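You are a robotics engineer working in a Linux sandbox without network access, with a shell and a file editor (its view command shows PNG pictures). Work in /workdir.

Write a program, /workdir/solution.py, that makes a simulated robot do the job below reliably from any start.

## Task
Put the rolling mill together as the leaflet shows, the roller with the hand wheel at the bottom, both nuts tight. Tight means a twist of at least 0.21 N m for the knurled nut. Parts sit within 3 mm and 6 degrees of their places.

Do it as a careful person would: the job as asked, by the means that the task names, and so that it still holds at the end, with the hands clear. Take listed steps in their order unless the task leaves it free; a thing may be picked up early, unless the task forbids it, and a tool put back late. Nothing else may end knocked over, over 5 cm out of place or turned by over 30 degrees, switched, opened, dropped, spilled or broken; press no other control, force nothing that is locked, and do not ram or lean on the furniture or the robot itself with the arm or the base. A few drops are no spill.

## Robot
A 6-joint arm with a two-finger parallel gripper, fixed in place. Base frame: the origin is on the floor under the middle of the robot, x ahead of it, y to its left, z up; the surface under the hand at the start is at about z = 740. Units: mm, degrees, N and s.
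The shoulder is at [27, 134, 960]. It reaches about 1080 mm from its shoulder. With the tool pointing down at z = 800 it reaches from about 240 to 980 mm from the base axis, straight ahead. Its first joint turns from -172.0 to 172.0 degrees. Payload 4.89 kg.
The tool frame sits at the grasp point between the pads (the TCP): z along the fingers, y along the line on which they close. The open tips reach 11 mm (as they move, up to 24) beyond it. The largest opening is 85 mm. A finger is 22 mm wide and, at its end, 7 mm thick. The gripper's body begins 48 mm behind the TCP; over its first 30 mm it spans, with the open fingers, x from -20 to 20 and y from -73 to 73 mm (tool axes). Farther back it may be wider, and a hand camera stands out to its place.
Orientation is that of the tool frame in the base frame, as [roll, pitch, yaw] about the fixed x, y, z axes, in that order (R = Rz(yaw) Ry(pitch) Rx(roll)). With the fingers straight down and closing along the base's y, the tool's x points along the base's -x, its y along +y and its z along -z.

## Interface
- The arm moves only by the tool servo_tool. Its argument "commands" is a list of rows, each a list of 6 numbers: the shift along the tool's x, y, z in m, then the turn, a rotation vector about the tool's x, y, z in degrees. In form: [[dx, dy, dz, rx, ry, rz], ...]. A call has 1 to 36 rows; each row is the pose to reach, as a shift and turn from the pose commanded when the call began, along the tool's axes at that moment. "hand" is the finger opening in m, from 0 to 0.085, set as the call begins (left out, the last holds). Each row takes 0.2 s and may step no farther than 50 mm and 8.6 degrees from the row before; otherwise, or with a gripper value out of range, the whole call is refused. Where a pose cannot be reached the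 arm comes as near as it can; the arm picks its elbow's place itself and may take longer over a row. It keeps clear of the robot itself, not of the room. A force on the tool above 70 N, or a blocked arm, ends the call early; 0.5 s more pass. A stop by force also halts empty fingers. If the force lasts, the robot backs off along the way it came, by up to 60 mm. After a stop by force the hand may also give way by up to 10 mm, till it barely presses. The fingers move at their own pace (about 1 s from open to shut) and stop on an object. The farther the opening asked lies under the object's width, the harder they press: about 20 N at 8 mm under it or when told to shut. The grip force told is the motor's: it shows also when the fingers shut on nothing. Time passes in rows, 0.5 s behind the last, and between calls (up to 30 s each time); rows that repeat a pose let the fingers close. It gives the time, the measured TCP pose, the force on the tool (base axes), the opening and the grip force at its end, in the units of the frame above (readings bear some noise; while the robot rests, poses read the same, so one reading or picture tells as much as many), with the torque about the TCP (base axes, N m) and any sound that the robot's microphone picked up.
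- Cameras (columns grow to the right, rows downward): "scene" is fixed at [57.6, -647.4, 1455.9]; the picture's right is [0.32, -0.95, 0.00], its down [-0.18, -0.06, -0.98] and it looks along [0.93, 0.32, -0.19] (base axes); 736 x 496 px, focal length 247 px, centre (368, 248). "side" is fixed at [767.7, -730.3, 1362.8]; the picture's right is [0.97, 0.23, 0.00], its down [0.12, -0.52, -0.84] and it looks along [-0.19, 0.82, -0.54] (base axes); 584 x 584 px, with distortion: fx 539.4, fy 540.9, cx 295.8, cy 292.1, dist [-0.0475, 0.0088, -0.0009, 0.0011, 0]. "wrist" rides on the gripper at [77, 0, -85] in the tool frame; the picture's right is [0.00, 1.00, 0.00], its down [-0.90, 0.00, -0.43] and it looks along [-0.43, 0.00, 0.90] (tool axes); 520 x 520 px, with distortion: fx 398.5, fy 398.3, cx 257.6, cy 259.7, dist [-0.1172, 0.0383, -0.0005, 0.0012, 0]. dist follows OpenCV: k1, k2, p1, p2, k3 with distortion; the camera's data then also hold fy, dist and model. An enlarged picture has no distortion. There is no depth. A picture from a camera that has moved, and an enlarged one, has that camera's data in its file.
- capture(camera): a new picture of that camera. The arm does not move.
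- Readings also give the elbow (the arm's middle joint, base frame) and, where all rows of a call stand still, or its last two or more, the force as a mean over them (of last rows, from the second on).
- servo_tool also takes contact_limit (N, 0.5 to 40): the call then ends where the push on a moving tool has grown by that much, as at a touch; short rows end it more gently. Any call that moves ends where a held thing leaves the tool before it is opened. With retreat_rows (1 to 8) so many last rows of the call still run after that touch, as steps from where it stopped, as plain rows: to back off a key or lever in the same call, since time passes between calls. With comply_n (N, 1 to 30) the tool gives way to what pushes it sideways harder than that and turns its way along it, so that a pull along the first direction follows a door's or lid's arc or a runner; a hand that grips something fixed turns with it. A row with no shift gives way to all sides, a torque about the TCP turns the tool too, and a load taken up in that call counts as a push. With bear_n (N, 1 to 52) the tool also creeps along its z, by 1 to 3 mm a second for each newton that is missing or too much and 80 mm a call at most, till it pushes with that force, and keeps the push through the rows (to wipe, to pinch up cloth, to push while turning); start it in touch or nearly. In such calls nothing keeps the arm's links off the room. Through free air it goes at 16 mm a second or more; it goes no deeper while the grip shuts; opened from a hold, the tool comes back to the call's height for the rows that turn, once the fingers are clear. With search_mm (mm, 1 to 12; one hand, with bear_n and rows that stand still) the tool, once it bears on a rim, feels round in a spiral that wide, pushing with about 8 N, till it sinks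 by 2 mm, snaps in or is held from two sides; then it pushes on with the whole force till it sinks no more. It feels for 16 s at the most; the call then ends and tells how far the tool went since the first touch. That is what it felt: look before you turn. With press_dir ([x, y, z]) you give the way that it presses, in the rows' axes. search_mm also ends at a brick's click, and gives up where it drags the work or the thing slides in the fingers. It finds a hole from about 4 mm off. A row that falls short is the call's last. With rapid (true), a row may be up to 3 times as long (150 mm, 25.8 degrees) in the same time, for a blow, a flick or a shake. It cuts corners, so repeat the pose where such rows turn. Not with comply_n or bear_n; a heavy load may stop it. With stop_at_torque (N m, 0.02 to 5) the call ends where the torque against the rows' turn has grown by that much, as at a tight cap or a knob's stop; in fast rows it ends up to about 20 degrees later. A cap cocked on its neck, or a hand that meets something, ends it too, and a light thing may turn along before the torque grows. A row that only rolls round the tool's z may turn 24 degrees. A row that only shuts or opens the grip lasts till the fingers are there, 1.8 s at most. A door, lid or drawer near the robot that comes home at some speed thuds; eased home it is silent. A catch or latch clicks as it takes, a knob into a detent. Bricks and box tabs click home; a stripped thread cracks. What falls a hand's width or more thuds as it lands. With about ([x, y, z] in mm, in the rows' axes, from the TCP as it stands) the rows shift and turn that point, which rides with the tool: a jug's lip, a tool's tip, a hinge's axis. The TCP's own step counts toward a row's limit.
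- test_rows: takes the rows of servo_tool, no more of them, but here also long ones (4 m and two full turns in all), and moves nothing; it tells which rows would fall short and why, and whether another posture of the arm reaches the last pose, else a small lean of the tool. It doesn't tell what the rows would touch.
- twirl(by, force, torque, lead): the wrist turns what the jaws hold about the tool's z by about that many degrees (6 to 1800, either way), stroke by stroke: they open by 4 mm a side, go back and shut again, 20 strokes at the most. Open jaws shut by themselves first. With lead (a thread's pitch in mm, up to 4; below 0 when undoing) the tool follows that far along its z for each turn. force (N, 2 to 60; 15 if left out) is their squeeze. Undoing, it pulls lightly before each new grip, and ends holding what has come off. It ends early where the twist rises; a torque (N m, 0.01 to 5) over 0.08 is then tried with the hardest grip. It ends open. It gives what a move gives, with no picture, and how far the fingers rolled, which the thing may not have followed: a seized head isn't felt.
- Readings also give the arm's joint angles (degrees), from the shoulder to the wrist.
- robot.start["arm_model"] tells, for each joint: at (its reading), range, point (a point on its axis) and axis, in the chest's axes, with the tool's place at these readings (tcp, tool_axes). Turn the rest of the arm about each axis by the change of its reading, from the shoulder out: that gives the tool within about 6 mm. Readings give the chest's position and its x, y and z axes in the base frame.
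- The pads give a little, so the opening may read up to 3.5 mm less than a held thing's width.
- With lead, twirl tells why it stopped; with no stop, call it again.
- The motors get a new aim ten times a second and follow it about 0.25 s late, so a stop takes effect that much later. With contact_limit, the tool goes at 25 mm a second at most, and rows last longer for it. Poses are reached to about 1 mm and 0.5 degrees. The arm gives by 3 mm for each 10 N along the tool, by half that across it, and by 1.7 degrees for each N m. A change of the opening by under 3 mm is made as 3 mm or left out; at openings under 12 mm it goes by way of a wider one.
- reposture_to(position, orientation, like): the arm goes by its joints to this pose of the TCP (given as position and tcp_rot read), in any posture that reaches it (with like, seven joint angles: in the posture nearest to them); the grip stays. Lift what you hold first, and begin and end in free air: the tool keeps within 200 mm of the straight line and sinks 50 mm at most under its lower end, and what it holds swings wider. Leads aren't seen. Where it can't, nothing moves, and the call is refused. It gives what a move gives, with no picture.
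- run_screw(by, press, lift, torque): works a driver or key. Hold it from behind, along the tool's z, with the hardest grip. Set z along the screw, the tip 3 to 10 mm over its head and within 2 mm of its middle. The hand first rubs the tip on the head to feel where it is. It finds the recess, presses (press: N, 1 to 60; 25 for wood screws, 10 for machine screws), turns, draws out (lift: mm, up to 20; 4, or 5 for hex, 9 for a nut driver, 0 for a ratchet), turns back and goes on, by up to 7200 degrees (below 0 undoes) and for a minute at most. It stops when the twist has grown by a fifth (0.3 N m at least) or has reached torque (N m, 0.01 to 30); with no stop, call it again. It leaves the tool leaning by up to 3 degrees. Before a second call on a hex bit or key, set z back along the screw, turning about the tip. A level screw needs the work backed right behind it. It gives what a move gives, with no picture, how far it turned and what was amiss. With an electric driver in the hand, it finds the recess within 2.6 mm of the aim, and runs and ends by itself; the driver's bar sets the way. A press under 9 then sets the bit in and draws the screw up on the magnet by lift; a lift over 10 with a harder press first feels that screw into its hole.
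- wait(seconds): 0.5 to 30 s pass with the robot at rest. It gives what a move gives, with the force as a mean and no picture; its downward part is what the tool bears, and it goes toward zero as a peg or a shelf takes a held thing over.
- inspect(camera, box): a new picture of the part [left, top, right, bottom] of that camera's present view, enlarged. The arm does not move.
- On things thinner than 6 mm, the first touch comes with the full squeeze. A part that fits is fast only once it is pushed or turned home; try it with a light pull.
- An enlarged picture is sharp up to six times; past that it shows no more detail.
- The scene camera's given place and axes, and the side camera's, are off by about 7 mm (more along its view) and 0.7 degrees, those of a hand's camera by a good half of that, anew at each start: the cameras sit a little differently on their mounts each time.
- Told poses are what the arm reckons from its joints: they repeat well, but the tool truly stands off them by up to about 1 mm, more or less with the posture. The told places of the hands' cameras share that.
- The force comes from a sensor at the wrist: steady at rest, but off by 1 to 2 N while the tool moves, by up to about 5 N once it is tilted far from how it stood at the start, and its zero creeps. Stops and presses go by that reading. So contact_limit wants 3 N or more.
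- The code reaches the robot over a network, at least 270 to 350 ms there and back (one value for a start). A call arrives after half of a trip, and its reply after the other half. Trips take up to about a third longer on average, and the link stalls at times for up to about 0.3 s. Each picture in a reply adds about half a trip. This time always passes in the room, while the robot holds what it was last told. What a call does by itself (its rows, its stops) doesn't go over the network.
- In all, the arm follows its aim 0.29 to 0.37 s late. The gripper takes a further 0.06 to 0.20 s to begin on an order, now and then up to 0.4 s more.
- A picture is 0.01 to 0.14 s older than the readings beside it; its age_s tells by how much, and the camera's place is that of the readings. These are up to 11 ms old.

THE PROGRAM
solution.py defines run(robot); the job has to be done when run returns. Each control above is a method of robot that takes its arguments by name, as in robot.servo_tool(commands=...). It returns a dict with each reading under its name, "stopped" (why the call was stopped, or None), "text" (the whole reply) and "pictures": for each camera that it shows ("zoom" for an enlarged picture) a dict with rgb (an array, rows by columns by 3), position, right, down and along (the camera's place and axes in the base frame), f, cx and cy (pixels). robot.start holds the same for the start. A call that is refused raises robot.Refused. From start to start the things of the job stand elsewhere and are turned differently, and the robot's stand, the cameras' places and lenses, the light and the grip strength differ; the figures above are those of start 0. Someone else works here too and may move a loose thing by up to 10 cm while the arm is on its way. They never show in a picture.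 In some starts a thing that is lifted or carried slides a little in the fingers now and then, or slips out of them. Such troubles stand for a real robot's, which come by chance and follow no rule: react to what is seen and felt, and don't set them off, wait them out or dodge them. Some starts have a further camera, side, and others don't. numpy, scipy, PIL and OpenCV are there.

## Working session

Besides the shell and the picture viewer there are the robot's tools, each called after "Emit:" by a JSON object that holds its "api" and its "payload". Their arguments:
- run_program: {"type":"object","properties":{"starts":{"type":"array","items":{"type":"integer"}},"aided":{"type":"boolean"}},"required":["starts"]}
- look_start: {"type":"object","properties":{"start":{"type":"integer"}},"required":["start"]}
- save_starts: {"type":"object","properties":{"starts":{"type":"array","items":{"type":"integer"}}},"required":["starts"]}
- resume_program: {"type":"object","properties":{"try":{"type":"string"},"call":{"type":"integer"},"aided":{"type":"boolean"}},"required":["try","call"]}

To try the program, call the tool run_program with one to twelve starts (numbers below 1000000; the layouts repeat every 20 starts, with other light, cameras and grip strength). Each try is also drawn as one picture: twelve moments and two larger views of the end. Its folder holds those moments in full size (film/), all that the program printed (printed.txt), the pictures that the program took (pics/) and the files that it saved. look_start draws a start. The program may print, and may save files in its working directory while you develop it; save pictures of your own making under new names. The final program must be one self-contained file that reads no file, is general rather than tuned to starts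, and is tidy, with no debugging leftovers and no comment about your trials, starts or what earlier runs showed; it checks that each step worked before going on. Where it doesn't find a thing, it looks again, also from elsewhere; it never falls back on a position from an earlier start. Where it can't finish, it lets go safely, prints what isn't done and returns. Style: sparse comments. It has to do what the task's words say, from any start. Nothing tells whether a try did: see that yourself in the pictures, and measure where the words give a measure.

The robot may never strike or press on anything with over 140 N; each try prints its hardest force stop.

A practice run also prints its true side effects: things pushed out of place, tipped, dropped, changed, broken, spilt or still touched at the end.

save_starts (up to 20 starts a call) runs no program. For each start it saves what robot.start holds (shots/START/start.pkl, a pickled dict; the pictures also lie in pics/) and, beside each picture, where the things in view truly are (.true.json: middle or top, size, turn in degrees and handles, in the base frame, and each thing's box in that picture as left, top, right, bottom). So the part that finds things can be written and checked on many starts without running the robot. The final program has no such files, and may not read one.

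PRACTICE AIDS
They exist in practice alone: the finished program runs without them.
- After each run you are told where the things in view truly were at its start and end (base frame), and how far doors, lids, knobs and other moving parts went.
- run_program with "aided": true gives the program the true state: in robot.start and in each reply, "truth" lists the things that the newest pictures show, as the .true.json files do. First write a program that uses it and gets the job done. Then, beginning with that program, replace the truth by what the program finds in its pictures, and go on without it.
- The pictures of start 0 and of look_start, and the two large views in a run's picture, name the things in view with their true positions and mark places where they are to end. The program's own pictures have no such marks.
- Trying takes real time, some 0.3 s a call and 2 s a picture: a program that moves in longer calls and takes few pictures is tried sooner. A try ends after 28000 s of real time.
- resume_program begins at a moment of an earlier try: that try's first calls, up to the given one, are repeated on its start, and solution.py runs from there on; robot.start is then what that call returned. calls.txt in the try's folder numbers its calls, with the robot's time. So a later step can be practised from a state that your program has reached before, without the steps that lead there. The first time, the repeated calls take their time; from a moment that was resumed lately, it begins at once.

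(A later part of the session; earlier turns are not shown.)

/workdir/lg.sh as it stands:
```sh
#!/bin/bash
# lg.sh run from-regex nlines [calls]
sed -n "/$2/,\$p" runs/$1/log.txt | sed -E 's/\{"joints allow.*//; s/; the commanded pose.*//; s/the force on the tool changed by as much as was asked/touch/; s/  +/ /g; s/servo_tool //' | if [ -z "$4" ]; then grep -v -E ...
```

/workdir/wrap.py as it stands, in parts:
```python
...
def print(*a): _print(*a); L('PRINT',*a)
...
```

```bash
cd /workdir && ./lg.sh 012_start142 'no knurled' 44 | cut -c1-140; grep -h -E 'twirl|tighten' runs/012_start1{37,41,42}/log.txt | sed -E 's/p=.*g=[0-9.]+//' | cut -c1-190 | head -24
```

```text
approach: TROUBLE no knurled nut was found that the hand has room to take v283 knurled nut=0.74
PRINT Starting the step anew: no knurled nut was found that the hand has room to take.
survey: 
 knurled nut [ 115.59 -209.07 5.38] tilt 90
refresh: True [ 115.63 -208.96 5.5 80.81 -45.69 42.11] v289 knurled nut=0.74
study: [ 115.63 -208.96 5.5 80.81 -45.69 42.11]
refresh: True [ 115.43 -209.58 5.42 80.56 -46.03 41.72] v291 knurled nut=0.87
approach: knurled nut rest [0. 0. 0.] w=27.7 open=35.7 cost=28 lean=35
take: [ -5.52 0. 23.51 -0. 120. -0. ]
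leads_on: True [ 150. -110. 7.5 0.05 0.01 -29.97]
sight_part: True [ -5.58 0.05 23.61 -0.1 120.65 0.17] v297 knurled nut=0.86
 [299] 11 {'contact_limit': 4} t=916 p=[516.6, -235.1, 775.0] F=[-0.4, 0.0, 1.4] op=27.6 g=26.0 STOP stopped in row 9: touch
set_down: [ 150. -110. 7.5 0.05 0.01 -29.97]
refresh: True [ 149.11 -110.02 8.26 0.05 0.01 -29.97] v303 knurled nut=0.85
approach: knurled nut direct w=27.7 open=43.7 cost=0 lean=0
take: [ -0. -0. 20.88 68.88 -166.3 0. ]
 [307] 9 {'contact_limit': 20} t=934 p=[525.2, -219.1, 817.3] F=[0.6, 0.1, 0.1] op=13.5 g=0.0 STOP stopped in row 9: the held thing left the
PRINT Starting the step anew: the knurled nut slipped out of the fingers.
identify: True [ 140.59 -100.5 8.2 ] v313 knurled nut=0.75
survey: 
 knurled nut [ 144.77 -103.54 7.21] tilt 0
refresh: True [ 145.17 -102.82 8.07 0.24 -0.01 -103.05] v315 knurled nut=0.86
approach: knurled nut direct w=27.7 open=43.7 cost=0 lean=0
take: [ 0. 0. 20.88 68.88 -166.3 0. ]
sight_part: True [ -0.37 -0.06 19.83 68.74 -165.96 -0.61] v321 knurled nut=0.88
sight_part: True [ -0.54 -0.04 20.01 68.78 -166.06 -0.46] v323 knurled nut=0.87
aim: [ 42. -19. 129.6 -0. 0. 0. ]
 [325] 13 {'contact_limit': 7} t=969 p=[617.2, -111.3, 894.9] F=[0.8, 0.7, 0.5] op=28.1 g=24.9 STOP stopped in row 4: touch
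lower: end -1.5 got 6.8
 [326] twirl 0 {'by': 1800, 'force': 20, 'lead': 1} t=1033 p=[617.5, -111.7, 892.1] F=[0.8, 0.6, 0.1] op=42.4 g=0.0 {'fingers rolled': 1030.
 [328] twirl 0 {'by': 1800, 'force': 20, 'lead': 1} t=1097 p=[617.8, -111.9, 890.2] F=[0.9, 0.8, 0.5] op=41.6 g=0.1 {'fingers rolled': 900.0
 [330] twirl 0 {'by': 1800, 'force': 20, 'lead': 1} t=1163 p=[617.5, -112.0, 890.1] F=[1.1, 0.3, 0.1] op=40.8 g=0.1 STOP it turns too hard, 
 [333] 1 {'hand': 0.0137} t=1169 p=[617.5, -111.9, 888.2] F=[0.9, 0.1, 0.3] op=26.8 g=25.8 tq=-0.01 
 [334] 2 {} t=1170 p=[617.5, -112.0, 888.2] F=[0.6, 0.1, 0.8] op=26.8 g=25.9 tq=0.12 
 [335] 2 {} t=1172 p=[617.5, -112.0, 888.2] F=[0.8, 0.1, 0.5] op=27.3 g=26.5 tq=0.27 
 [336] 2 {} t=1174 p=[617.5, -112.0, 888.2] F=[1.0, 0.0, 0.4] op=27.3 g=26.0 tq=0.21 
 [337] 2 {} t=1175 p=[617.5, -111.9, 888.2] F=[0.7, 0.2, 0.7] op=27.3 g=26.2 tq=0.25 
 [338] 2 {} t=1176 p=[617.6, -111.9, 888.2] F=[0.2, 0.3, 0.4] op=27.3 g=25.8 tq=0.3 
 [339] 2 {} t=1178 p=[617.6, -111.9, 888.1] F=[0.4, 0.0, 0.1] op=27.3 g=25.6 tq=0.3 
 [340] 2 {} t=1180 p=[617.5, -111.9, 888.2] F=[-0.1, -0.1, 0.1] op=27.6 g=25.7 tq=0.22 
 [341] 2 {} t=1182 p=[617.6, -112.0, 888.3] F=[0.9, -0.2, 0.0] op=27.6 g=26.0 tq=0.22 
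 [342] 2 {} t=1183 p=[617.7, -112.0, 888.4] F=[0.8, 0.3, 0.6] op=27.6 g=26.1 tq=0.26 
 [343] 2 {} t=1185 p=[617.7, -112.0, 888.5] F=[1.1, 0.1, 0.3] op=28.1 g=25.9 tq=0.23 
 [344] 2 {} t=1186 p=[617.7, -111.9, 888.7] F=[1.0, -0.5, 0.2] op=28.1 g=26.2 tq=0.19 
  [214] twirl 0 {'by': 1800, 'force': 20, 'lead': 1} t=642   {'fingers rolled': 1060.0, 'strokes': 7}
  [216] twirl 0 {'by': 1800, 'force': 20, 'lead': 1} t=710   {'fingers rolled': 900.0, 'strokes': 6}
  [218] twirl 0 {'by': 1800, 'force': 20, 'lead': 1} t=759  STOP it turns too hard, or the strokes slip, at about 0.51 N m {'fingers rolled': 229.0, 'strokes': 5}
tighten: 0.48
  [247] twirl 0 {'by': 1800, 'force': 20, 'lead': 1} t=886   {'fingers rolled': 1060.0, 'strokes': 7}
  [249] twirl 0 {'by': 1800, 'force': 20, 'lead': 1} t=954   {'fingers rolled': 900.0, 'strokes': 6}
  [251] twirl 0 {'by': 1800, 'force': 20, 'lead': 1} t=1001  STOP it turns too hard, or the strokes slip, at about 0.56 N m {'fingers rolled': 208.0, 'strokes': 5}
tighten: 0.50
  [244] twirl 0 {'by': 1800, 'force': 20, 'lead': 1} t=685   {'fingers rolled': 1040.0, 'strokes': 7}
  [246] twirl 0 {'by': 1800, 'force': 20, 'lead': 1} t=749   {'fingers rolled': 900.0, 'strokes': 6}
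  [248] twirl 0 {'by': 1800, 'force': 20, 'lead': 1} t=795  STOP it turns too hard, or the strokes slip, at about 0.43 N m {'fingers rolled': 237.0, 'strokes': 5}
tighten: 0.35
  [278] twirl 0 {'by': 1800, 'force': 20, 'lead': 1} t=917   {'fingers rolled': 1050.0, 'strokes': 7}
  [280] twirl 0 {'by': 1800, 'force': 20, 'lead': 1} t=981   {'fingers rolled': 900.0, 'strokes': 6}
  [282] twirl 0 {'by': 1800, 'force': 20, 'lead': 1} t=1037  STOP it turns too hard, or the strokes slip, at about 0.28 N m {'fingers rolled': 299.0, 'strokes': 7}
tighten: 0.38
  [268] twirl 0 {'by': 1800, 'force': 20, 'lead': 1} t=727   {'fingers rolled': 1070.0, 'strokes': 7}
  [270] twirl 0 {'by': 1800, 'force': 20, 'lead': 1} t=792   {'fingers rolled': 900.0, 'strokes': 6}
  [272] twirl 0 {'by': 1800, 'force': 20, 'lead': 1} t=855  STOP it turns too hard, or the strokes slip, at about 0.39 N m {'fingers rolled': 331.0, 'strokes': 8}
tighten: 0.39
  [326] twirl 0 {'by': 1800, 'force': 20, 'lead': 1} t=1033   {'fingers rolled': 1030.0, 'strokes': 7}
  [328] twirl 0 {'by': 1800, 'force': 20, 'lead': 1} t=1097   {'fingers rolled': 900.0, 'strokes': 6}
  [330] twirl 0 {'by': 1800, 'force': 20, 'lead': 1} t=1163  STOP it turns too hard, or the strokes slip, at about 0.26 N m {'fingers rolled': 350.0, 'strokes': 8}
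tighten: 0.33
```

```bash
cd /workdir && grep -h -o -i -E "'(sound|heard)[^}]*" runs/0{09,12}*/log.txt | sort | uniq -c | sort -rn | head -8 | cut -c1-160; python3 - <<'E'
import re,glob,collections
acc=collections.defaultdict(list); rej=collections.defaultdict(list); ref=collections.defaultdict(list)
for f in sorted(glob.glob('runs/009_*/log.txt')+glob.glob('runs/012_*/log.txt')):
    if '127' in f: continue
    for l in open(f):
        m=re.match(r'(identify|refresh): (True|False) \[(.*?)\] v(\d+) (.*)',l)
        if not m: continue
        sh={k.strip():float(v) for k,v in re.findall(r'([a-z ]+)=([\d.]+)',m[5])}
        if not sh: continue
        k=max(sh,key=sh.get)
        if m[1]=='refresh':
            if m[2]=='True': ref[k].append((sh[k],f[14:17],int(m[4])))
        else: (acc if m[2]=='True' else rej)[k].append((sh[k],f[14:17],int(m[4])))
for k in acc:
    print(k,len(acc[k]),'lowest',' '.join(f'{s}/{r}/{n}' for s,r,n in sorted(acc[k])[:6]),'| rej',' '.join(f'{s}/{r}/{n}' for s,r,n in sorted(rej[k])[::-1][:3]))
    print('   refresh',' '.join(f'{s}/{r}' for s,r,n in [x for x in sorted(ref[k]) if not (x[1]=='140' and k=='yoke' or x[1]=='138' and 'nut' in k)][:6]))
E
ls tmp/mk3/tmp; free -m | head -2
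```

```text
      1 'heard': 'thud', 'stopped in row 7': 'the held thing left the tool; the commanded pose is now the measured one'
      1 'heard': 'thud', 'stopped in row 17': 'the held thing left the tool; the commanded pose is now the measured one'
feed table 31 lowest 0.83/126/8 0.85/121/8 0.85/124/8 0.85/130/27 0.85/131/9 0.85/134/8 | rej 0.68/123/24 0.45/123/23 0.42/130/8
   refresh 0.76/129 0.78/142 0.87/129 0.89/128 0.9/120 0.9/137
bronze saddle 50 lowest 0.78/120/9 0.79/140/9 0.8/124/9 0.8/129/9 0.82/121/25 0.83/132/9 | rej 0.61/122/12 0.6/134/12 0.58/131/11
   refresh 0.82/120 0.85/132 0.86/126 0.86/126 0.88/131 0.88/141
spring block 51 lowest 0.85/129/26 0.86/123/12 0.86/124/13 0.88/120/11 0.88/121/13 0.88/121/387 | rej 
   refresh 0.87/128 0.88/134 0.89/141 0.9/121 0.9/135 0.9/136
knurled nut 73 lowest 0.56/120/12 0.57/125/10 0.6/129/12 0.6/130/321 0.6/130/352 0.6/130/416 | rej 0.59/122/36 0.53/136/11 0.52/138/11
   refresh 0.48/121 0.48/130 0.49/121 0.49/130 0.54/121 0.57/121
pressure block 51 lowest 0.82/131/15 0.84/123/14 0.84/124/24 0.85/136/188 0.86/128/26 0.87/143/14 | rej 0.67/136/18 0.61/136/26 0.55/139/14
   refresh 0.88/120 0.9/121 0.91/122 0.91/128 0.91/141 0.91/142
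plain roller 23 lowest 0.61/137/22 0.63/130/22 0.65/129/21 0.65/136/21 0.66/139/21 0.67/128/21 | rej 
   refresh 0.54/136 0.58/129 0.6/137 0.65/130 0.65/134 0.67/126
pattern roller 23 lowest 0.8/136/22 0.8/137/23 0.82/129/22 0.84/142/23 0.85/130/23 0.86/122/22 | rej 
   refresh 0.78/129 0.8/137 0.82/122 0.82/136 0.83/130 0.83/142
yoke 23 lowest 0.63/140/23 0.85/128/23 0.86/121/22 0.86/134/24 0.87/124/21 0.87/125/23 | rej 0.6/122/41 0.59/133/31 0.58/122/40
   refresh 0.97/120 0.97/121 0.97/124 0.97/129 0.97/130 0.97/136
mock11
mock12
mock13
mock14
mock15
mock16
mock17
mock18
               total        used        free      shared  buff/cache   available
Mem:            3984         366        3521          13         329        3617
```

```bash
cd /workdir && ls && wc -l src/*.py && cat build.sh mk.sh
```

```text
build.sh
chk.py
collect.py
core.py
dev.py
ds.py
exp2.py
exp_nut.py
explore_lib.py
fitdims.py
fitdims2.py
fitdims3.py
fitdims4.py
lg.sh
mk.sh
mock.py
pics
replay.py
runs
shots
solution.py
src
start0
t1.py
t10.py
t11.py
t12.py
t13.py
t14.py
t15.py
t2.py
t3.py
t4.py
t5.py
t6.py
t7.py
t8.py
t9.py
tmp
tools.py
tri.py
wrap.py
  156 src/a_geom.py
  133 src/b_models.py
  155 src/c_vision.py
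  138 src/d_search.py
   96 src/e_arm.py
  130 src/f_room.py
  241 src/g_scout.py
  137 src/h_grips.py
  299 src/i_job.py
 1485 total
#!/bin/bash
cd /workdir; cat src/[a-y]_*.py > core.py
#!/bin/bash
cd /workdir; ./build.sh; cat core.py wrap.py > solution.py; python3 -c "import core"
```

```bash
cd /workdir && cat src/a_geom.py src/b_models.py
```

```text
"""Assembles the rolling mill: saddles, hand-wheel roller, spring blocks, pattern roller,
pressure blocks, yoke, two nuts, feed table.

Parts are found by fitting solid models to the edges in the hand camera's pictures.
Poses are 4x4 matrices; lengths are in mm and angles in degrees.
"""
import contextlib
import functools
import itertools

import cv2
import numpy as np
from scipy.spatial import ConvexHull
from scipy.spatial.transform import Rotation

X, Y, Z = np.eye(3)
EYE = np.eye(4)


class Trouble(Exception):
    """A step did not work out."""


# ---------------------------------------------------------------- geometry

def unit(v):
    return v / np.maximum(np.linalg.norm(v, axis=-1, keepdims=True), 1e-9)


def pose(R=EYE[:3, :3], p=(0, 0, 0)):
    T = EYE.copy()
    T[:3, :3], T[:3, 3] = R, p
    return T


def shift(*p):
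    return pose(p=np.hstack(p))


def turn(axis, angle):
    return pose(cv2.Rodrigues(np.radians(angle) * np.asarray(axis, float))[0])


def twist(v):
    return pose(cv2.Rodrigues(np.radians(v[3:]))[0], v[:3])


def untwist(T):
    return np.r_[T[:3, 3], Rotation.from_matrix(T[:3, :3]).as_rotvec(degrees=True)]


def inv(T):
    return pose(T[:3, :3].T, -T[:3, :3].T @ T[:3, 3])


def apply(T, points):
    return np.asarray(points, float) @ T[:3, :3].T + T[:3, 3]


def gap(A, B):
    cosine = (np.sum(A[:3, :3] * B[:3, :3]) - 1) / 2
    return np.linalg.norm(A[:3, 3] - B[:3, 3]), np.degrees(np.arccos(np.clip(cosine, -1, 1)))


def line(A, B, mm, degrees=8):
    """Poses on the straight way from A to B, B included."""
    n = max(1, int(np.ceil(np.max(np.divide(gap(A, B), (mm, degrees))))))
    v = untwist(inv(A) @ B)
    return [A @ twist(v * k / n) for k in range(1, n + 1)]


def angle(a, b):
    return np.degrees(np.arccos(np.clip(unit(a) @ unit(b), -1, 1)))


def heading(T):
    return np.degrees(np.arctan2(T[1, 0], T[0, 0]))


def box(x, y, z):
    return np.array(list(itertools.product(x, y, z)), float)


def lathe(profile, at=(0, 0), sides=24, axis=2):
    a = (np.arange(sides) + 0.5) * 2 * np.pi / sides
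    V = np.vstack([np.c_[at[0] + r * np.cos(a), at[1] + r * np.sin(a), np.full(sides, h)] for r, h in profile])
    return np.roll(V, axis + 1, axis=1)


class Shape:
    """A union of convex pieces, with sample points on its outer edges."""

    def __init__(self, pieces, holes=(), bevel=0.0, step=1.5):
        self.pieces, self.corners, self.step = pieces, np.vstack(pieces), step
        planes, edges = [], []
        for V, radius in zip(pieces, np.broadcast_to(bevel, len(pieces))):
            hull = ConvexHull(V)
            planes.append(np.unique(hull.equations.round(5), axis=0))
            N = hull.equations[:, :3]
            for i, face in enumerate(hull.simplices):
                for k, j in enumerate(hull.neighbors[i]):
                    if j > i and N[i] @ N[j] < 0.9999:
                        a, b = V[np.delete(face, k)]
                        n = max(1, round(np.linalg.norm(b - a) / step))
                        edges += [[a + (b - a) * (s + 0.5) / n, unit(b - a), N[i], N[j], [radius] * 3]
                                  for s in range(n)]
        self.planes = np.vstack(planes)
        self.first = np.cumsum([0] + [len(p) for p in planes[:-1]])
        edges = np.array(edges)
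        p, n1, n2 = edges[:, 0], edges[:, 2], edges[:, 3]
        c = np.sum(n1 * n2, 1, keepdims=True)
        bare = [self.distance(p + 0.1 * unit(c * a - b) + 0.02 * a) > 0 for a, b in ((n1, n2), (n2, n1))]
        edges = list(edges[bare[0] & bare[1]])
        for x, y, z, r, side in holes:
            for a in np.linspace(0, 2 * np.pi, max(16, int(6 * r / step)), endpoint=False):
                out = np.array([np.cos(a), np.sin(a), 0])
                edges.append([np.array([x, y, z]) + r * out, np.cross(Z, out), side * Z, -out, [0] * 3])
        self.p, self.t, self.n1, self.n2, self.bevel = np.array(edges).transpose(1, 0, 2)
        points = np.vstack([self.corners, self.p])
        self.skin = points[np.unique(np.round(points / 3), axis=0, return_index=True)[1]]
        self.low, self.high = self.corners.min(0), self.corners.max(0)
        self.radius = np.linalg.norm(self.corners, axis=1).max()

    def distance(self, points):
        d = points @ self.planes[:, :3].T + self.planes[:, 3]
        return np.maximum.reduceat(d, self.first, axis=1).min(1)

    def reach(self, points, limit):
        """The least distance of the points, or the limit if that is less."""
        near = points[np.all((points > self.low - limit) & (points < self.high + limit), axis=1)]
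        return min(limit, self.distance(near).min()) if len(near) else limit

    def hides(self, eye, points, grow=-0.05):
        """Whether the shape lies between the eye and each point."""
        height = self.planes[:, :3] @ eye + self.planes[:, 3] - grow
        rate = (points - eye) @ self.planes[:, :3].T
        with np.errstate(divide='ignore', invalid='ignore'):
            t = -height / rate
        enter = np.maximum.reduceat(np.where(rate < 0, t, 0), self.first, axis=1)
        leave = np.minimum.reduceat(np.where(rate >= 0, t, 1), self.first, axis=1)
        return (enter < np.minimum(leave, 1)).any(1)

    def outline(self, eye, most=600):
        """Edge points that face the eye: indices, places, which are on the silhouette, and their spacing."""
        ray = unit(eye - self.p)
        f1, f2 = np.sum(ray * self.n1, 1), np.sum(ray * self.n2, 1)
        c = np.sum(self.n1 * self.n2, 1)
        rim = f1 * f2 < 0
        i = np.flatnonzero(rim | ((f1 > 0) & (f2 > 0) & (c < 0.8)))
        stride = 1 + len(i) // most
        i = i[::stride][~self.hides(eye, self.p[i[::stride]])]
        middle = self.n1[i] + self.n2[i]
        across = unit(np.cross(ray[i], self.t[i]))
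        across *= np.sign(np.sum(across * middle, 1, keepdims=True))
        out = np.where(rim[i, None], across, unit(middle))
        return i, self.p[i] + self.bevel[i] * (out - middle / (1 + c[i, None])), rim[i], stride * self.step


# ---------------------------------------------------------------- the parts and the hand

def block_shape(height, seat_above, seat_below):
    """An H-shaped bearing block with half-round seats; its x runs along the roller."""
    r, h = 7.4, height / 2
    ys = np.r_[-11.6, -r * np.cos(np.linspace(0, np.pi, 11)), 11.6]
    pieces = [np.array([[x, y, s * (h - seat * np.sqrt(max(r * r - y * y, 0)))]
                        for x in (-10.4, 10.4) for y in pair for s, seat in ((1, seat_above), (-1, seat_below))])
              for pair in zip(ys, ys[1:])]
    pieces += [box((7.4 * sx, 10.4 * sx), (11.6 * sy, 16 * sy), (-h, h)) for sx in (-1, 1) for sy in (-1, 1)]
    return Shape(pieces, bevel=0.5, step=1.2)


def roller_shape(wheel):
    pieces = [lathe([(14.5, -30), (16.05, -28.5), (16.05, 28.5), (14.5, 30)], sides=32, axis=0),
              lathe([(7.05, -57), (7.05, 66 if wheel else 57)], axis=0)]
    if wheel:
        pieces.append(lathe([(10, 64), (26.3, 68), (26.3, 80)], sides=32, axis=0))
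    return Shape(pieces)


def frame_shape():
    """The origin is on the board, amid the four posts; x runs to the hand wheel, y away from the feed table."""
    pieces, bevels = [box((-75, 75), (-66, 46), (2, 15.6))], [2.5]
    for sx in (-1, 1):
        pieces += [box((35.05 * sx, 49 * sx), (-12.05, 12.05), (15.6, 30)),
                   lathe([(5, 15.6), (5, 56.4)], (18 * sx, -42), 16),
                   lathe([(2.5, 56.4), (2.5, 61.1), (1.5, 63)], (18 * sx, -42), 12)]
        bevels += [0.9, 0, 0]
        for sy in (-1, 1):
            top = 119.1 if sx != sy else 111
            pieces += [box((35.05 * sx, 49 * sx), (12.05 * sy, 25.95 * sy), (15.6, 101.9)),
                       lathe([(3.04, 101.9), (3.04, top - 1.6), (2, top)], (42 * sx, 19 * sy), 12)]
            bevels += [0.9, 0]
    return Shape(pieces, bevel=bevels, step=2)


def fingertip(opening):
    """How far the tips reach beyond the TCP."""
    return np.sqrt(57.5 ** 2 - (opening / 2 - 5.8) ** 2) - 33.3


def finger_pieces(opening):
    w, t = opening / 2, fingertip(opening)
    pad = [(11, -37.5), (11, -5), (9.7, -1.5), (6.5, 0)]
    back = [(6.65, -7), (11.3, -7), (13.3, -12), (13.3, -37.5), (6.65, -37.5)]
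    pieces = []
    for s in (-1, 1):
        pieces.append(np.array([[sx * x, s * (w + y), t + z] for x, z in pad for y in (0, 6.65) for sx in (-1, 1)]))
        pieces.append(np.array([[x, s * (w + y), t + z] for y, z in back for x in (-7.3, 7.3)]))
    return pieces


@functools.lru_cache(None)
def hand_shape(opening, whole=True):
    """The whole hand, or only the parts that its camera sees."""
    w, t = opening / 2, fingertip(opening)
    knuckle = [(w + 1.5, t - 43), (w + 4, t - 38.5), (w + 12, t - 38.5), (w + 14, t - 44), (20, -80), (7, -80)]
    links = [(w + 5, t - 38), (w + 14, t - 37), (w + 30, t - 45), (63 + w / 4, -64 + w / 4), (63 + w / 4, -96), (15, -96)]
    pieces = finger_pieces(opening) + [box((-20, 20), (-20, 20), (-80, -48))]
    for s in (-1, 1):
        pieces += [np.array([[x, s * y, z] for y, z in outline for x in (-half, half)])
                   for outline, half in ((knuckle, 20), (links, 14))]
    if whole:
        pieces += [lathe([(32, -68), (40, -80), (40, -150)], sides=12), box((-57, -37), (-16, 16), (-135, -75)),
                   box((37, 77), (-6, 6), (-112, -90)), apply(CAMERA, box((-15, 15), (-15, 15), (-30, 3)))]
    return Shape(pieces, step=6)


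class Kind:
    """A sort of thing: its shape and colour, its half turns and round axis, and the ways it can lie."""

    def __init__(self, name, shape, colour=None, flips=(), rests=(EYE,), axis=None, sure=0.62):
        self.name, self.shape, self.colour, self.rests, self.axis, self.sure = name, shape, colour, rests, axis, sure
        self.small = shape.radius < 30
        spins = [EYE] if axis is None else [turn(axis, a) for a in range(0, 360, 15)]
        self.twins = np.array([flip @ spin for flip in [EYE] + [turn(a, 180) for a in flips] for spin in spins])

    def nearest(self, T, other):
        """Of the poses that look the same as T, the one that is turned most like the other."""
        T = min(T @ self.twins, key=lambda S: -np.sum(S[:3, :3] * other[:3, :3]))
        if self.axis is not None:
            M = T[:3, :3].T @ other[:3, :3]
            sine = self.axis @ (M - M.T)[[2, 0, 1], [1, 2, 0]]
            T = T @ turn(self.axis, np.degrees(np.arctan2(sine, np.trace(M) - self.axis @ M @ self.axis)))
        return T

    def gap(self, A, B):
        return gap(self.nearest(A, B), B)

    def slack(self, mm, degrees):
        return np.r_[mm * np.ones(3), degrees * (np.ones(3) if self.axis is None else 1.001 - self.axis)]

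    def coloured(self, hues):
        return np.all((hues > self.colour[0]) & (hues < self.colour[1]), axis=-1)


# Bounds on log(red / green) and log(green / blue), with the board's hue as zero.
BLUE, RED = ((-9, -9), (-0.35, 0)), ((0.5, -9), (9, 9))
GOLD, BLACK, STEEL = ((-0.1, 0.33), (0.5, 9)), ((-0.35, -0.7), (0.3, 0.33)), ((-0.35, -0.7), (0.3, 0.5))

CAMERA = shift(77, 0, -84.6) @ turn(Z, 90) @ turn(X, -25.5)
BLOCK_RESTS = [EYE, turn(Y, 90), turn(X, 90), turn(X, 180)]
FRAME = Kind('mill frame', frame_shape(), BLUE)
SADDLE = Kind('bronze saddle', block_shape(18, 1, 0), GOLD, [Z], BLOCK_RESTS)
SPRING = Kind('spring block', block_shape(33, 1, 1), RED, [X, Y, Z], BLOCK_RESTS[:3])
PRESSURE = Kind('pressure block', block_shape(20, 0, 1), BLACK, [Z], BLOCK_RESTS)
PLAIN = Kind('plain roller', roller_shape(True), STEEL, axis=X, sure=0.5)
PATTERN = Kind('pattern roller', roller_shape(False), GOLD, [Z], axis=X, sure=0.55)
YOKE = Kind('yoke', Shape(
    [box((-52, 52), (-27, 27), (-5, 5))],
    [(x, y, 5 * s, 3.5, s) for x in (-42, 42) for y in (-19, 19) for s in (-1, 1)]
    + [(0, 0, 5 * s, 14, s) for s in (-1, 1)], 0.2), BLUE, [X, Y, Z])
FEED = Kind('feed table', Shape(
    [box((-30, 30), (-18, 18), (-4, 4))],
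    [(x, 0, 4 * s, 3.1, s) for x in (-18, 18) for s in (-1, 1)], 0.4), STEEL, [X, Y, Z])
NUT = Kind('knurled nut', Shape(
    [lathe([(13.2, -4), (13.85, -3.2), (13.85, 6.6), (13.2, 7.5)], sides=32), lathe([(8.5, -7.5), (8.5, -4)])],
    [(0, 0, 7.5 * s, 3.3, s) for s in (-1, 1)], step=1.2), STEEL, (), [EYE, turn(X, 90), turn(X, 180)], Z, 0.55)
BOARD = Kind('board', Shape([box((-330, 330), (-195, 105), (-9, 0))], step=6))
LEAFLET = Kind('leaflet', Shape(
    [np.array([[x, y, z] for x in (-210, 210) for y, z in ((0, 0), (135, 265), (193, 0))])], step=6), sure=0.7)
CRADLE = Kind('cradle', Shape([box((37 * s, 47 * s), (-21, 21), (-31, 2)) for s in (-1, 1)], step=3))
RISER = Kind('riser', Shape([box((-26, 26), (-14, 14), (-15, -5))], step=3))
STANDS = {PLAIN: CRADLE, PATTERN: CRADLE, YOKE: RISER, FEED: RISER}

# The leaflet's steps, with each part's place in the frame.
STEPS = [(SADDLE, (-42, 0, 39)), (SADDLE, (42, 0, 39)), (PLAIN, (0, 0, 47.6)),
         (SPRING, (-42, 0, 64.5)), (SPRING, (42, 0, 64.5)), (PATTERN, (0, 0, 80.6)),
         (PRESSURE, (-42, 0, 91)), (PRESSURE, (42, 0, 91)), (YOKE, (0, 0, 107)),
         (NUT, (-42, 19, 119.5)), (NUT, (42, -19, 119.5)), (FEED, (0, -42, 60.4))]
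```

```bash
cd /workdir && cat src/c_vision.py src/d_search.py
```

```text
# ---------------------------------------------------------------- fitting models to pictures

class View:
    """An undistorted picture; `told` is the camera pose that came with it."""

    def __init__(self, picture, mount=EYE, opening=85.0):
        self.rgb, self.f = picture['rgb'], picture['f']
        self.centre = np.array([picture['cx'], picture['cy']]) - 0.5
        axes = np.array([picture['right'], picture['down'], picture['along']], float).T
        self.told = pose(Rotation.from_matrix(axes).as_matrix(), picture['position'])
        self.camera = self.told @ mount
        self.hand = hand_shape(round(opening), False), self.told @ inv(CAMERA)
        self.size = np.array(self.rgb.shape[1::-1])
        self.tones, self.blurs = self.rgb.astype(np.float32) + 14, {}

    def pixels(self, points):
        return points[:, :2] / np.maximum(points[:, 2:], 1) * self.f + self.centre

    def project(self, points):
        return self.pixels(apply(inv(self.camera), np.atleast_2d(points)))

    def rays(self, uv):
        uv = np.atleast_2d(uv)
        return np.c_[(uv - self.centre) / self.f, np.ones(len(uv))] @ self.camera[:3, :3].T

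    def on_level(self, uv, z):
        rays, eye = self.rays(uv), self.camera[:3, 3]
        return eye + rays * (z - eye[2]) / np.minimum(rays[:, 2:], -1e-3)

    def inside(self, uv, margin=2):
        return np.all((uv > margin) & (uv < self.size - 1 - margin), axis=-1)

    def covered(self, shapes, grow=0.0):
        """The pixels that show any of the (shape, pose) pairs, grown by so many mm."""
        mask = np.zeros(self.rgb.shape[:2], np.uint8)
        for shape, T in shapes:
            for piece in shape.pieces:
                q = apply(inv(self.camera) @ T, piece)
                if q[:, 2].max() > 20:
                    q[:, 2] = np.maximum(q[:, 2], 20)
                    corners = cv2.convexHull(self.pixels(q).round().astype(np.int32))
                    cv2.fillConvexPoly(mask, corners, 1)
                    cv2.polylines(mask, [corners], True, 1, 1 + int(2 * grow * self.f / q[:, 2].mean()))
        return mask > 0

    def shows(self, points, blockers):
        """Which points are in the picture and not behind the hand or one of the (shape, pose) pairs."""
        shown = self.inside(self.project(points))
        for shape, T in [self.hand, *blockers]:
            shown[shown] = ~shape.hides(apply(inv(T), self.camera[:3, 3]), apply(inv(T), points[shown]))
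        return shown

    def scale(self, point):
        """The size of a pixel at a point."""
        return apply(inv(self.camera), point)[2] / self.f

    def blurred(self, blur):
        if blur not in self.blurs:
            self.blurs[blur] = cv2.GaussianBlur(self.tones, (0, 0), blur)
        return self.blurs[blur]

    def drop_thin_lines(self):
        self.tones, self.blurs = cv2.medianBlur(self.rgb, 7).astype(np.float32) + 14, {}

    def hues(self):
        tones = np.log(self.blurred(1.0))
        return tones[..., :2] - tones[..., 1:]

    def sample(self, uv, blur):
        flat = uv.reshape(len(uv), -1, 2).astype(np.float32)
        values = cv2.remap(self.blurred(blur), flat, None, cv2.INTER_LINEAR, borderMode=cv2.BORDER_REPLICATE)
        return values.reshape(uv.shape[:-1] + (3,))


class Matches:
    """Pairs a shape's visible edge points with picture edges up to `reach` mm away."""

    def __init__(self, view, shape, T, reach, blockers=()):
        C = inv(view.camera) @ T
        i, p, rim, self.spacing = shape.outline(inv(C)[:3, 3])
        q = apply(C, p)
        keep = view.inside(view.pixels(q), 4) & (q[:, 2] > 20)
        for other, B in [view.hand, *blockers] if blockers is not None else []:
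            k = np.flatnonzero(keep)
            B = inv(B) @ view.camera
            keep[k] = ~other.hides(B[:3, 3], apply(B, q[k]), grow=0.4)
        self.view, self.index, self.p, self.rim, q = view, i[keep], p[keep], rim[keep], q[keep]
        self.count = len(q)
        self.line, self.weight, self.offset = np.zeros((self.count, 3)), np.zeros(self.count), np.zeros(self.count)
        if not self.count:
            return
        self.mm = np.median(q[:, 2]) / view.f
        uv = view.pixels(q)
        along = view.pixels(q + 0.1 * shape.t[self.index] @ C[:3, :3].T) - uv
        length = np.linalg.norm(along, axis=1) * self.mm / 0.1
        along = unit(along)
        normal = along[:, ::-1] * [-1, 1]
        stride = 2.0 ** np.clip(np.round(np.log2(reach / self.mm / 7)), -0.5, 3)
        n = int(max(reach / self.mm, 2.5) / stride) + 2
        s = np.arange(-n, n + 1) * stride
        beside = np.array([-1.5, 0, 1.5]) * max(stride, 0.4 / self.mm)
        grid = uv[:, None, None] + s[:, None, None] * normal[:, None, None] + beside[:, None] * along[:, None, None]
        profile = view.sample(grid, max(0.7, 0.6 * stride)).mean(2)
        rise = profile[:, 2:] - profile[:, :-2]
        slope = np.linalg.norm(rise / profile.mean(1, keepdims=True), axis=2)
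        contrast = np.linalg.norm(rise / profile[:, 1:-1], axis=2)[:, 1:-1]
        a, b, c = slope[:, :-2], slope[:, 1:-1], slope[:, 2:]
        merit = np.sqrt(contrast) * np.exp(-(s[2:-2] / s[-1]) ** 2 * 1.2) * ((b > a) & (b >= c))
        best = np.arange(self.count), merit.argmax(1)
        a, b, c = a[best], b[best], c[best]
        found = s[2:-2][best[1]] + stride * np.clip(0.5 * (c - a) / np.maximum(2 * b - a - c, 1e-6), -0.5, 0.5)
        hit = uv + found[:, None] * normal
        self.line = np.c_[normal, -np.sum(normal * (hit - view.centre), 1) / view.f]
        self.offset = found * self.mm
        self.weight = (np.clip((contrast[best] - 0.03) / 0.12, 0, 1) * (merit[best] > 0) * np.minimum(length, 1)
                       * np.where(self.rim, 1, 0.5))
        self.length = np.minimum(length, 1) * np.where(self.rim, 1, 0.5)

    def misses(self, C):
        """How far in mm each point lies off its edge, with the shape at C in the camera's frame."""
        q = apply(C, self.p)
        return np.sum(q * self.line, 1) / q[:, 2] * self.mm * self.view.f

    def support(self):
        """The length of edge that is borne out by the picture, and the length that is in view."""
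        if not self.count:
            return 0.0, 0.0
        good = self.weight * np.exp(-(self.offset / max(0.4, 0.9 * self.mm)) ** 2)
        return good.sum() * self.spacing, self.length.sum() * self.spacing


def fit(shape, T, views, reaches=(4, 2.5, 1.5, 0.8, 0.6), slack=(30, 30, 30, 30, 30, 30), blockers=(), anchor=None):
    """Refines a pose; `slack` is how far it may stray from `anchor` along and about its own axes.

    Returns the pose and the share of its edges that the pictures bear out.
    """
    anchor = T if anchor is None else anchor
    stiff = 1 / np.asarray(slack, float) ** 2
    for reach in reaches:
        matches = [m for m in (Matches(v, shape, T, reach, blockers) for v in views) if m.count]
        for _ in range(4):
            H, g = np.diag(stiff), stiff * untwist(inv(anchor) @ T)
            for m in matches:
                C = inv(m.view.camera) @ T
                q, miss = apply(C, m.p), m.misses(C)
                n = m.line @ C[:3, :3] * (m.mm * m.view.f / q[:, 2:])
                J = np.c_[n, np.radians(np.cross(m.p, n))]
                spread = max(0.35 * reach, 0.5 * m.mm)
                w = m.weight / (1 + (miss / spread) ** 2) ** 2 / (3 * spread) ** 2
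                H, g = H + J.T @ (J * w[:, None]), g + J.T @ (miss * w)
            T = T @ twist(-np.linalg.solve(H, g))
    good, seen = np.sum([Matches(v, shape, T, 0.8, blockers).support() for v in views], axis=0)
    return T, good / max(seen, 30)


# ---------------------------------------------------------------- searching pictures

def edge_maps(view, reach, known):
    """For twelve directions: how well an edge that runs that way is matched within `reach` pixels.

    What the known shapes cover counts neither for nor against a match.
    """
    blur = float(np.clip(np.round(reach / 2) / 2, 0.8, 2.5))
    tones = view.blurred(blur)
    gx, gy = (cv2.Sobel(tones, cv2.CV_32F, *d) / tones * (blur / 3) for d in ((1, 0), (0, 1)))
    a, b, c = np.sum(gx * gx, 2), np.sum(gx * gy, 2), np.sum(gy * gy, 2)
    strength, across = np.clip((np.sqrt(a + c) - 0.06) / 0.2, 0, 1), np.arctan2(2 * b, a - c)
    disc = cv2.getStructuringElement(cv2.MORPH_ELLIPSE, (2 * max(1, round(0.6 * reach)) + 1,) * 2)
    maps = [cv2.dilate(strength * np.maximum(-np.cos(across - np.float32(k * np.pi / 6)), 0) ** 3, disc)
            for k in range(12)]
    maps = np.array([cv2.GaussianBlur(m, (0, 0), 0.5 * reach) for m in maps]) - 0.4
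    maps[:, [0, -1]] = maps[:, :, [0, -1]] = maps[:, view.covered(known, 1.5)] = -0.05
    return maps


def grid(half, step):
    s = np.arange(-np.ceil(half / step), np.ceil(half / step) + 1) * step
    return box(s, s, [0])


def search(kind, view, families, offsets, reach, keep, maps):
    """Tries all poses at all offsets and returns the best distinct ones.

    The poses of a family show the camera the same side of the shape.
    """
    shape, to_camera = kind.shape, inv(view.camera)
    moves = (offsets @ to_camera[:3, :3].T).astype(np.float32)
    (width, height), found = view.size, []
    for poses in families:
        C = to_camera @ np.array(poses)
        eye = inv(C[0])[:3, 3]
        i, p, rim, spacing = shape.outline(eye, 150)
        weight = np.linalg.norm(np.cross(shape.t[i], unit(eye - p)), axis=1) * np.where(rim, 1, 0.5) * spacing
        q, t = C[:, :3, :3] @ p.T + C[:, :3, 3:], C[:, :3, :3] @ shape.t[i].T
        runs = np.arctan2(t[:, 1] - t[:, 2] * q[:, 1] / q[:, 2], t[:, 0] - t[:, 2] * q[:, 0] / q[:, 2])
        layer = (np.round(runs * 12 / np.pi).astype(np.int32) % 12 * height)[:, None]
        x, y, z = (q[:, None, k].astype(np.float32) + moves[:, k, None] for k in range(3))
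        z = np.float32(view.f) / np.maximum(z, 1)
        u = np.clip(x * z + np.float32(view.centre[0] + 0.5), 0, width - 1).astype(np.int32)
        v = np.clip(y * z + np.float32(view.centre[1] + 0.5), 0, height - 1).astype(np.int32)
        scores = maps.ravel()[(layer + v) * width + u] @ weight.astype(np.float32)
        found += [(s.max(), T, offsets[s.argmax()]) for s, T in zip(scores, poses)]
    best = []
    for _, T, offset in sorted(found, key=lambda f: -f[0])[:12 * keep]:
        T = shift(offset) @ T
        if len(best) < keep and all(np.any(np.greater(kind.gap(T, B), (2 * reach, 100 * reach / shape.radius)))
                                    for B in best):
            best.append(T)
    return best


def lying_poses(rests, at, step):
    return [[shift(at) @ turn(Z, yaw) @ rest] for rest in rests for yaw in np.arange(0, 360, step)]


def tumbled_poses(kind, view, at, step):
    """Families that turn each side of a part to the camera, at every roll."""
    sight = unit(view.camera[:3, 3] - at)
    facing = shift(at) @ pose(Rotation.align_vectors([sight], [Z])[0].as_matrix())
    rolls = facing @ np.array([turn(Z, roll) for roll in np.arange(0, 360, step)])
    families = []
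    for polar in np.arange(step / 2, 180, step):
        for azimuth in np.linspace(0, 360, int(360 / step * np.sin(np.radians(polar))) + 1, endpoint=False):
            side = turn(Y, -polar) @ turn(Z, -azimuth)
            if np.argmax(kind.twins[:, :3, :3] @ side[2, :3] @ [1, 0.01, 0.02]) == 0:
                families.append(rolls @ side)
    return families


def best_fit(kind, view, guesses, reaches, slack, blockers=()):
    return max((fit(kind.shape, T, [view], reaches, slack, blockers) for T in guesses), key=lambda found: found[1])


def levelled(kind, T):
    """The nearest pose in which a part rests on a level ground, and which of its axes is then upright."""
    T, up = max(((S, rest[2, :3]) for S in T @ kind.twins for rest in kind.rests), key=lambda c: c[0][2, :3] @ c[1])
    return T @ pose(Rotation.align_vectors([T[2, :3]], [up])[0].as_matrix()), np.abs(up) > 0.5


def settle(kind, view, T, share, blockers):
    """Takes a small part to stand level where that fits about as well."""
    S, upright = levelled(kind, T)
    S, level = fit(kind.shape, S, [view], (2, 1.5, 1, 1, 0.6), np.r_[5, 5, 5, np.where(upright, 5, 0.05)], blockers)
    return (S, max(level, share)) if kind.small and level > share - 0.05 else (T, share)


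def recognise(kind, view, at, spread, blockers):
    """The best pose for a part that is seen about so many mm from a point, and how well it fits."""
    def guesses(families, reach, keep):
        maps = edge_maps(view, reach / view.scale(at), [view.hand])
        return search(kind, view, families, grid(spread, reach) @ view.camera[:3, :3].T, reach, keep, maps)

    reaches, slack = (3, 2, 1.5, 1, 1, 0.6), kind.slack(12, 30)
    lying = guesses(lying_poses(kind.rests, at, 10 if kind.small else 3), 2 if kind.small else 2.5, 4)
    found = best_fit(kind, view, lying, reaches, slack, blockers)
    if kind.small or found[1] < kind.sure + 0.1:
        tumbled = guesses(tumbled_poses(kind, view, at, 12), 2 if kind.small else 4.5, 6)
        found = max(found, best_fit(kind, view, tumbled, reaches if kind.small else (6, 4, *reaches), slack, blockers),
                    key=lambda f: f[1])
    return settle(kind, view, *found, blockers)


def oddness(view, mm):
    """How much each pixel stands out from its ground."""
    tones = np.log(view.blurred(0.7))
    d = tones - np.log(cv2.medianBlur(view.rgb, 2 * int(32 / mm) + 1).astype(np.float32) + 14)
    odd = np.abs(d.mean(2)) + 2 * np.abs(d[..., 0] - d[..., 1]) + np.abs(d[..., 1] - d[..., 2])
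    busy = np.sqrt(sum(cv2.Sobel(tones, cv2.CV_32F, *way) ** 2 for way in ((1, 0), (0, 1))).sum(2)) / 3
    return 0.6 * np.minimum(odd, 0.7) + 0.8 * np.minimum(busy, 0.7)


def spots(view, level, known):
    """Places where something small stands out from its ground, the plainest first."""
    mm = view.scale(view.on_level(view.size / 2, level)[0])
    strength = cv2.GaussianBlur(oddness(view, mm) * ~view.covered([view.hand, *known], 3), (0, 0), 8 / mm)
    centred = cv2.GaussianBlur(np.clip(strength - 0.25, 0, 0.25), (0, 0), 9 / mm)
    around = np.ones((2 * int(10 / mm) + 1,) * 2)
    strength = cv2.dilate(strength, around)
    peaks = np.argwhere((centred == cv2.dilate(centred, around)) & (centred > 0.02))
    return sorted([(strength[v, u], view.on_level([u, v], level)[0]) for v, u in peaks], key=lambda s: -s[0])


def blue_patches(view, level):
    """Where a picture shows a large blue thing within reach, the largest first."""
    hues = view.hues()
    hues -= np.median(hues, axis=(0, 1))
    blue = (hues.sum(2) < -0.85) & (hues[..., 1] < -0.4)
    _, _, stats, centres = cv2.connectedComponentsWithStats(blue.astype(np.uint8))
    places = view.on_level(centres[1:], level)
    patches = [(n * view.scale(p) ** 2, p) for n, p in zip(stats[1:, 4], places) if 300 < np.hypot(*p[:2]) < 1050]
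    return [p for area, p in sorted(patches, key=lambda patch: -patch[0]) if area > 1500]
```

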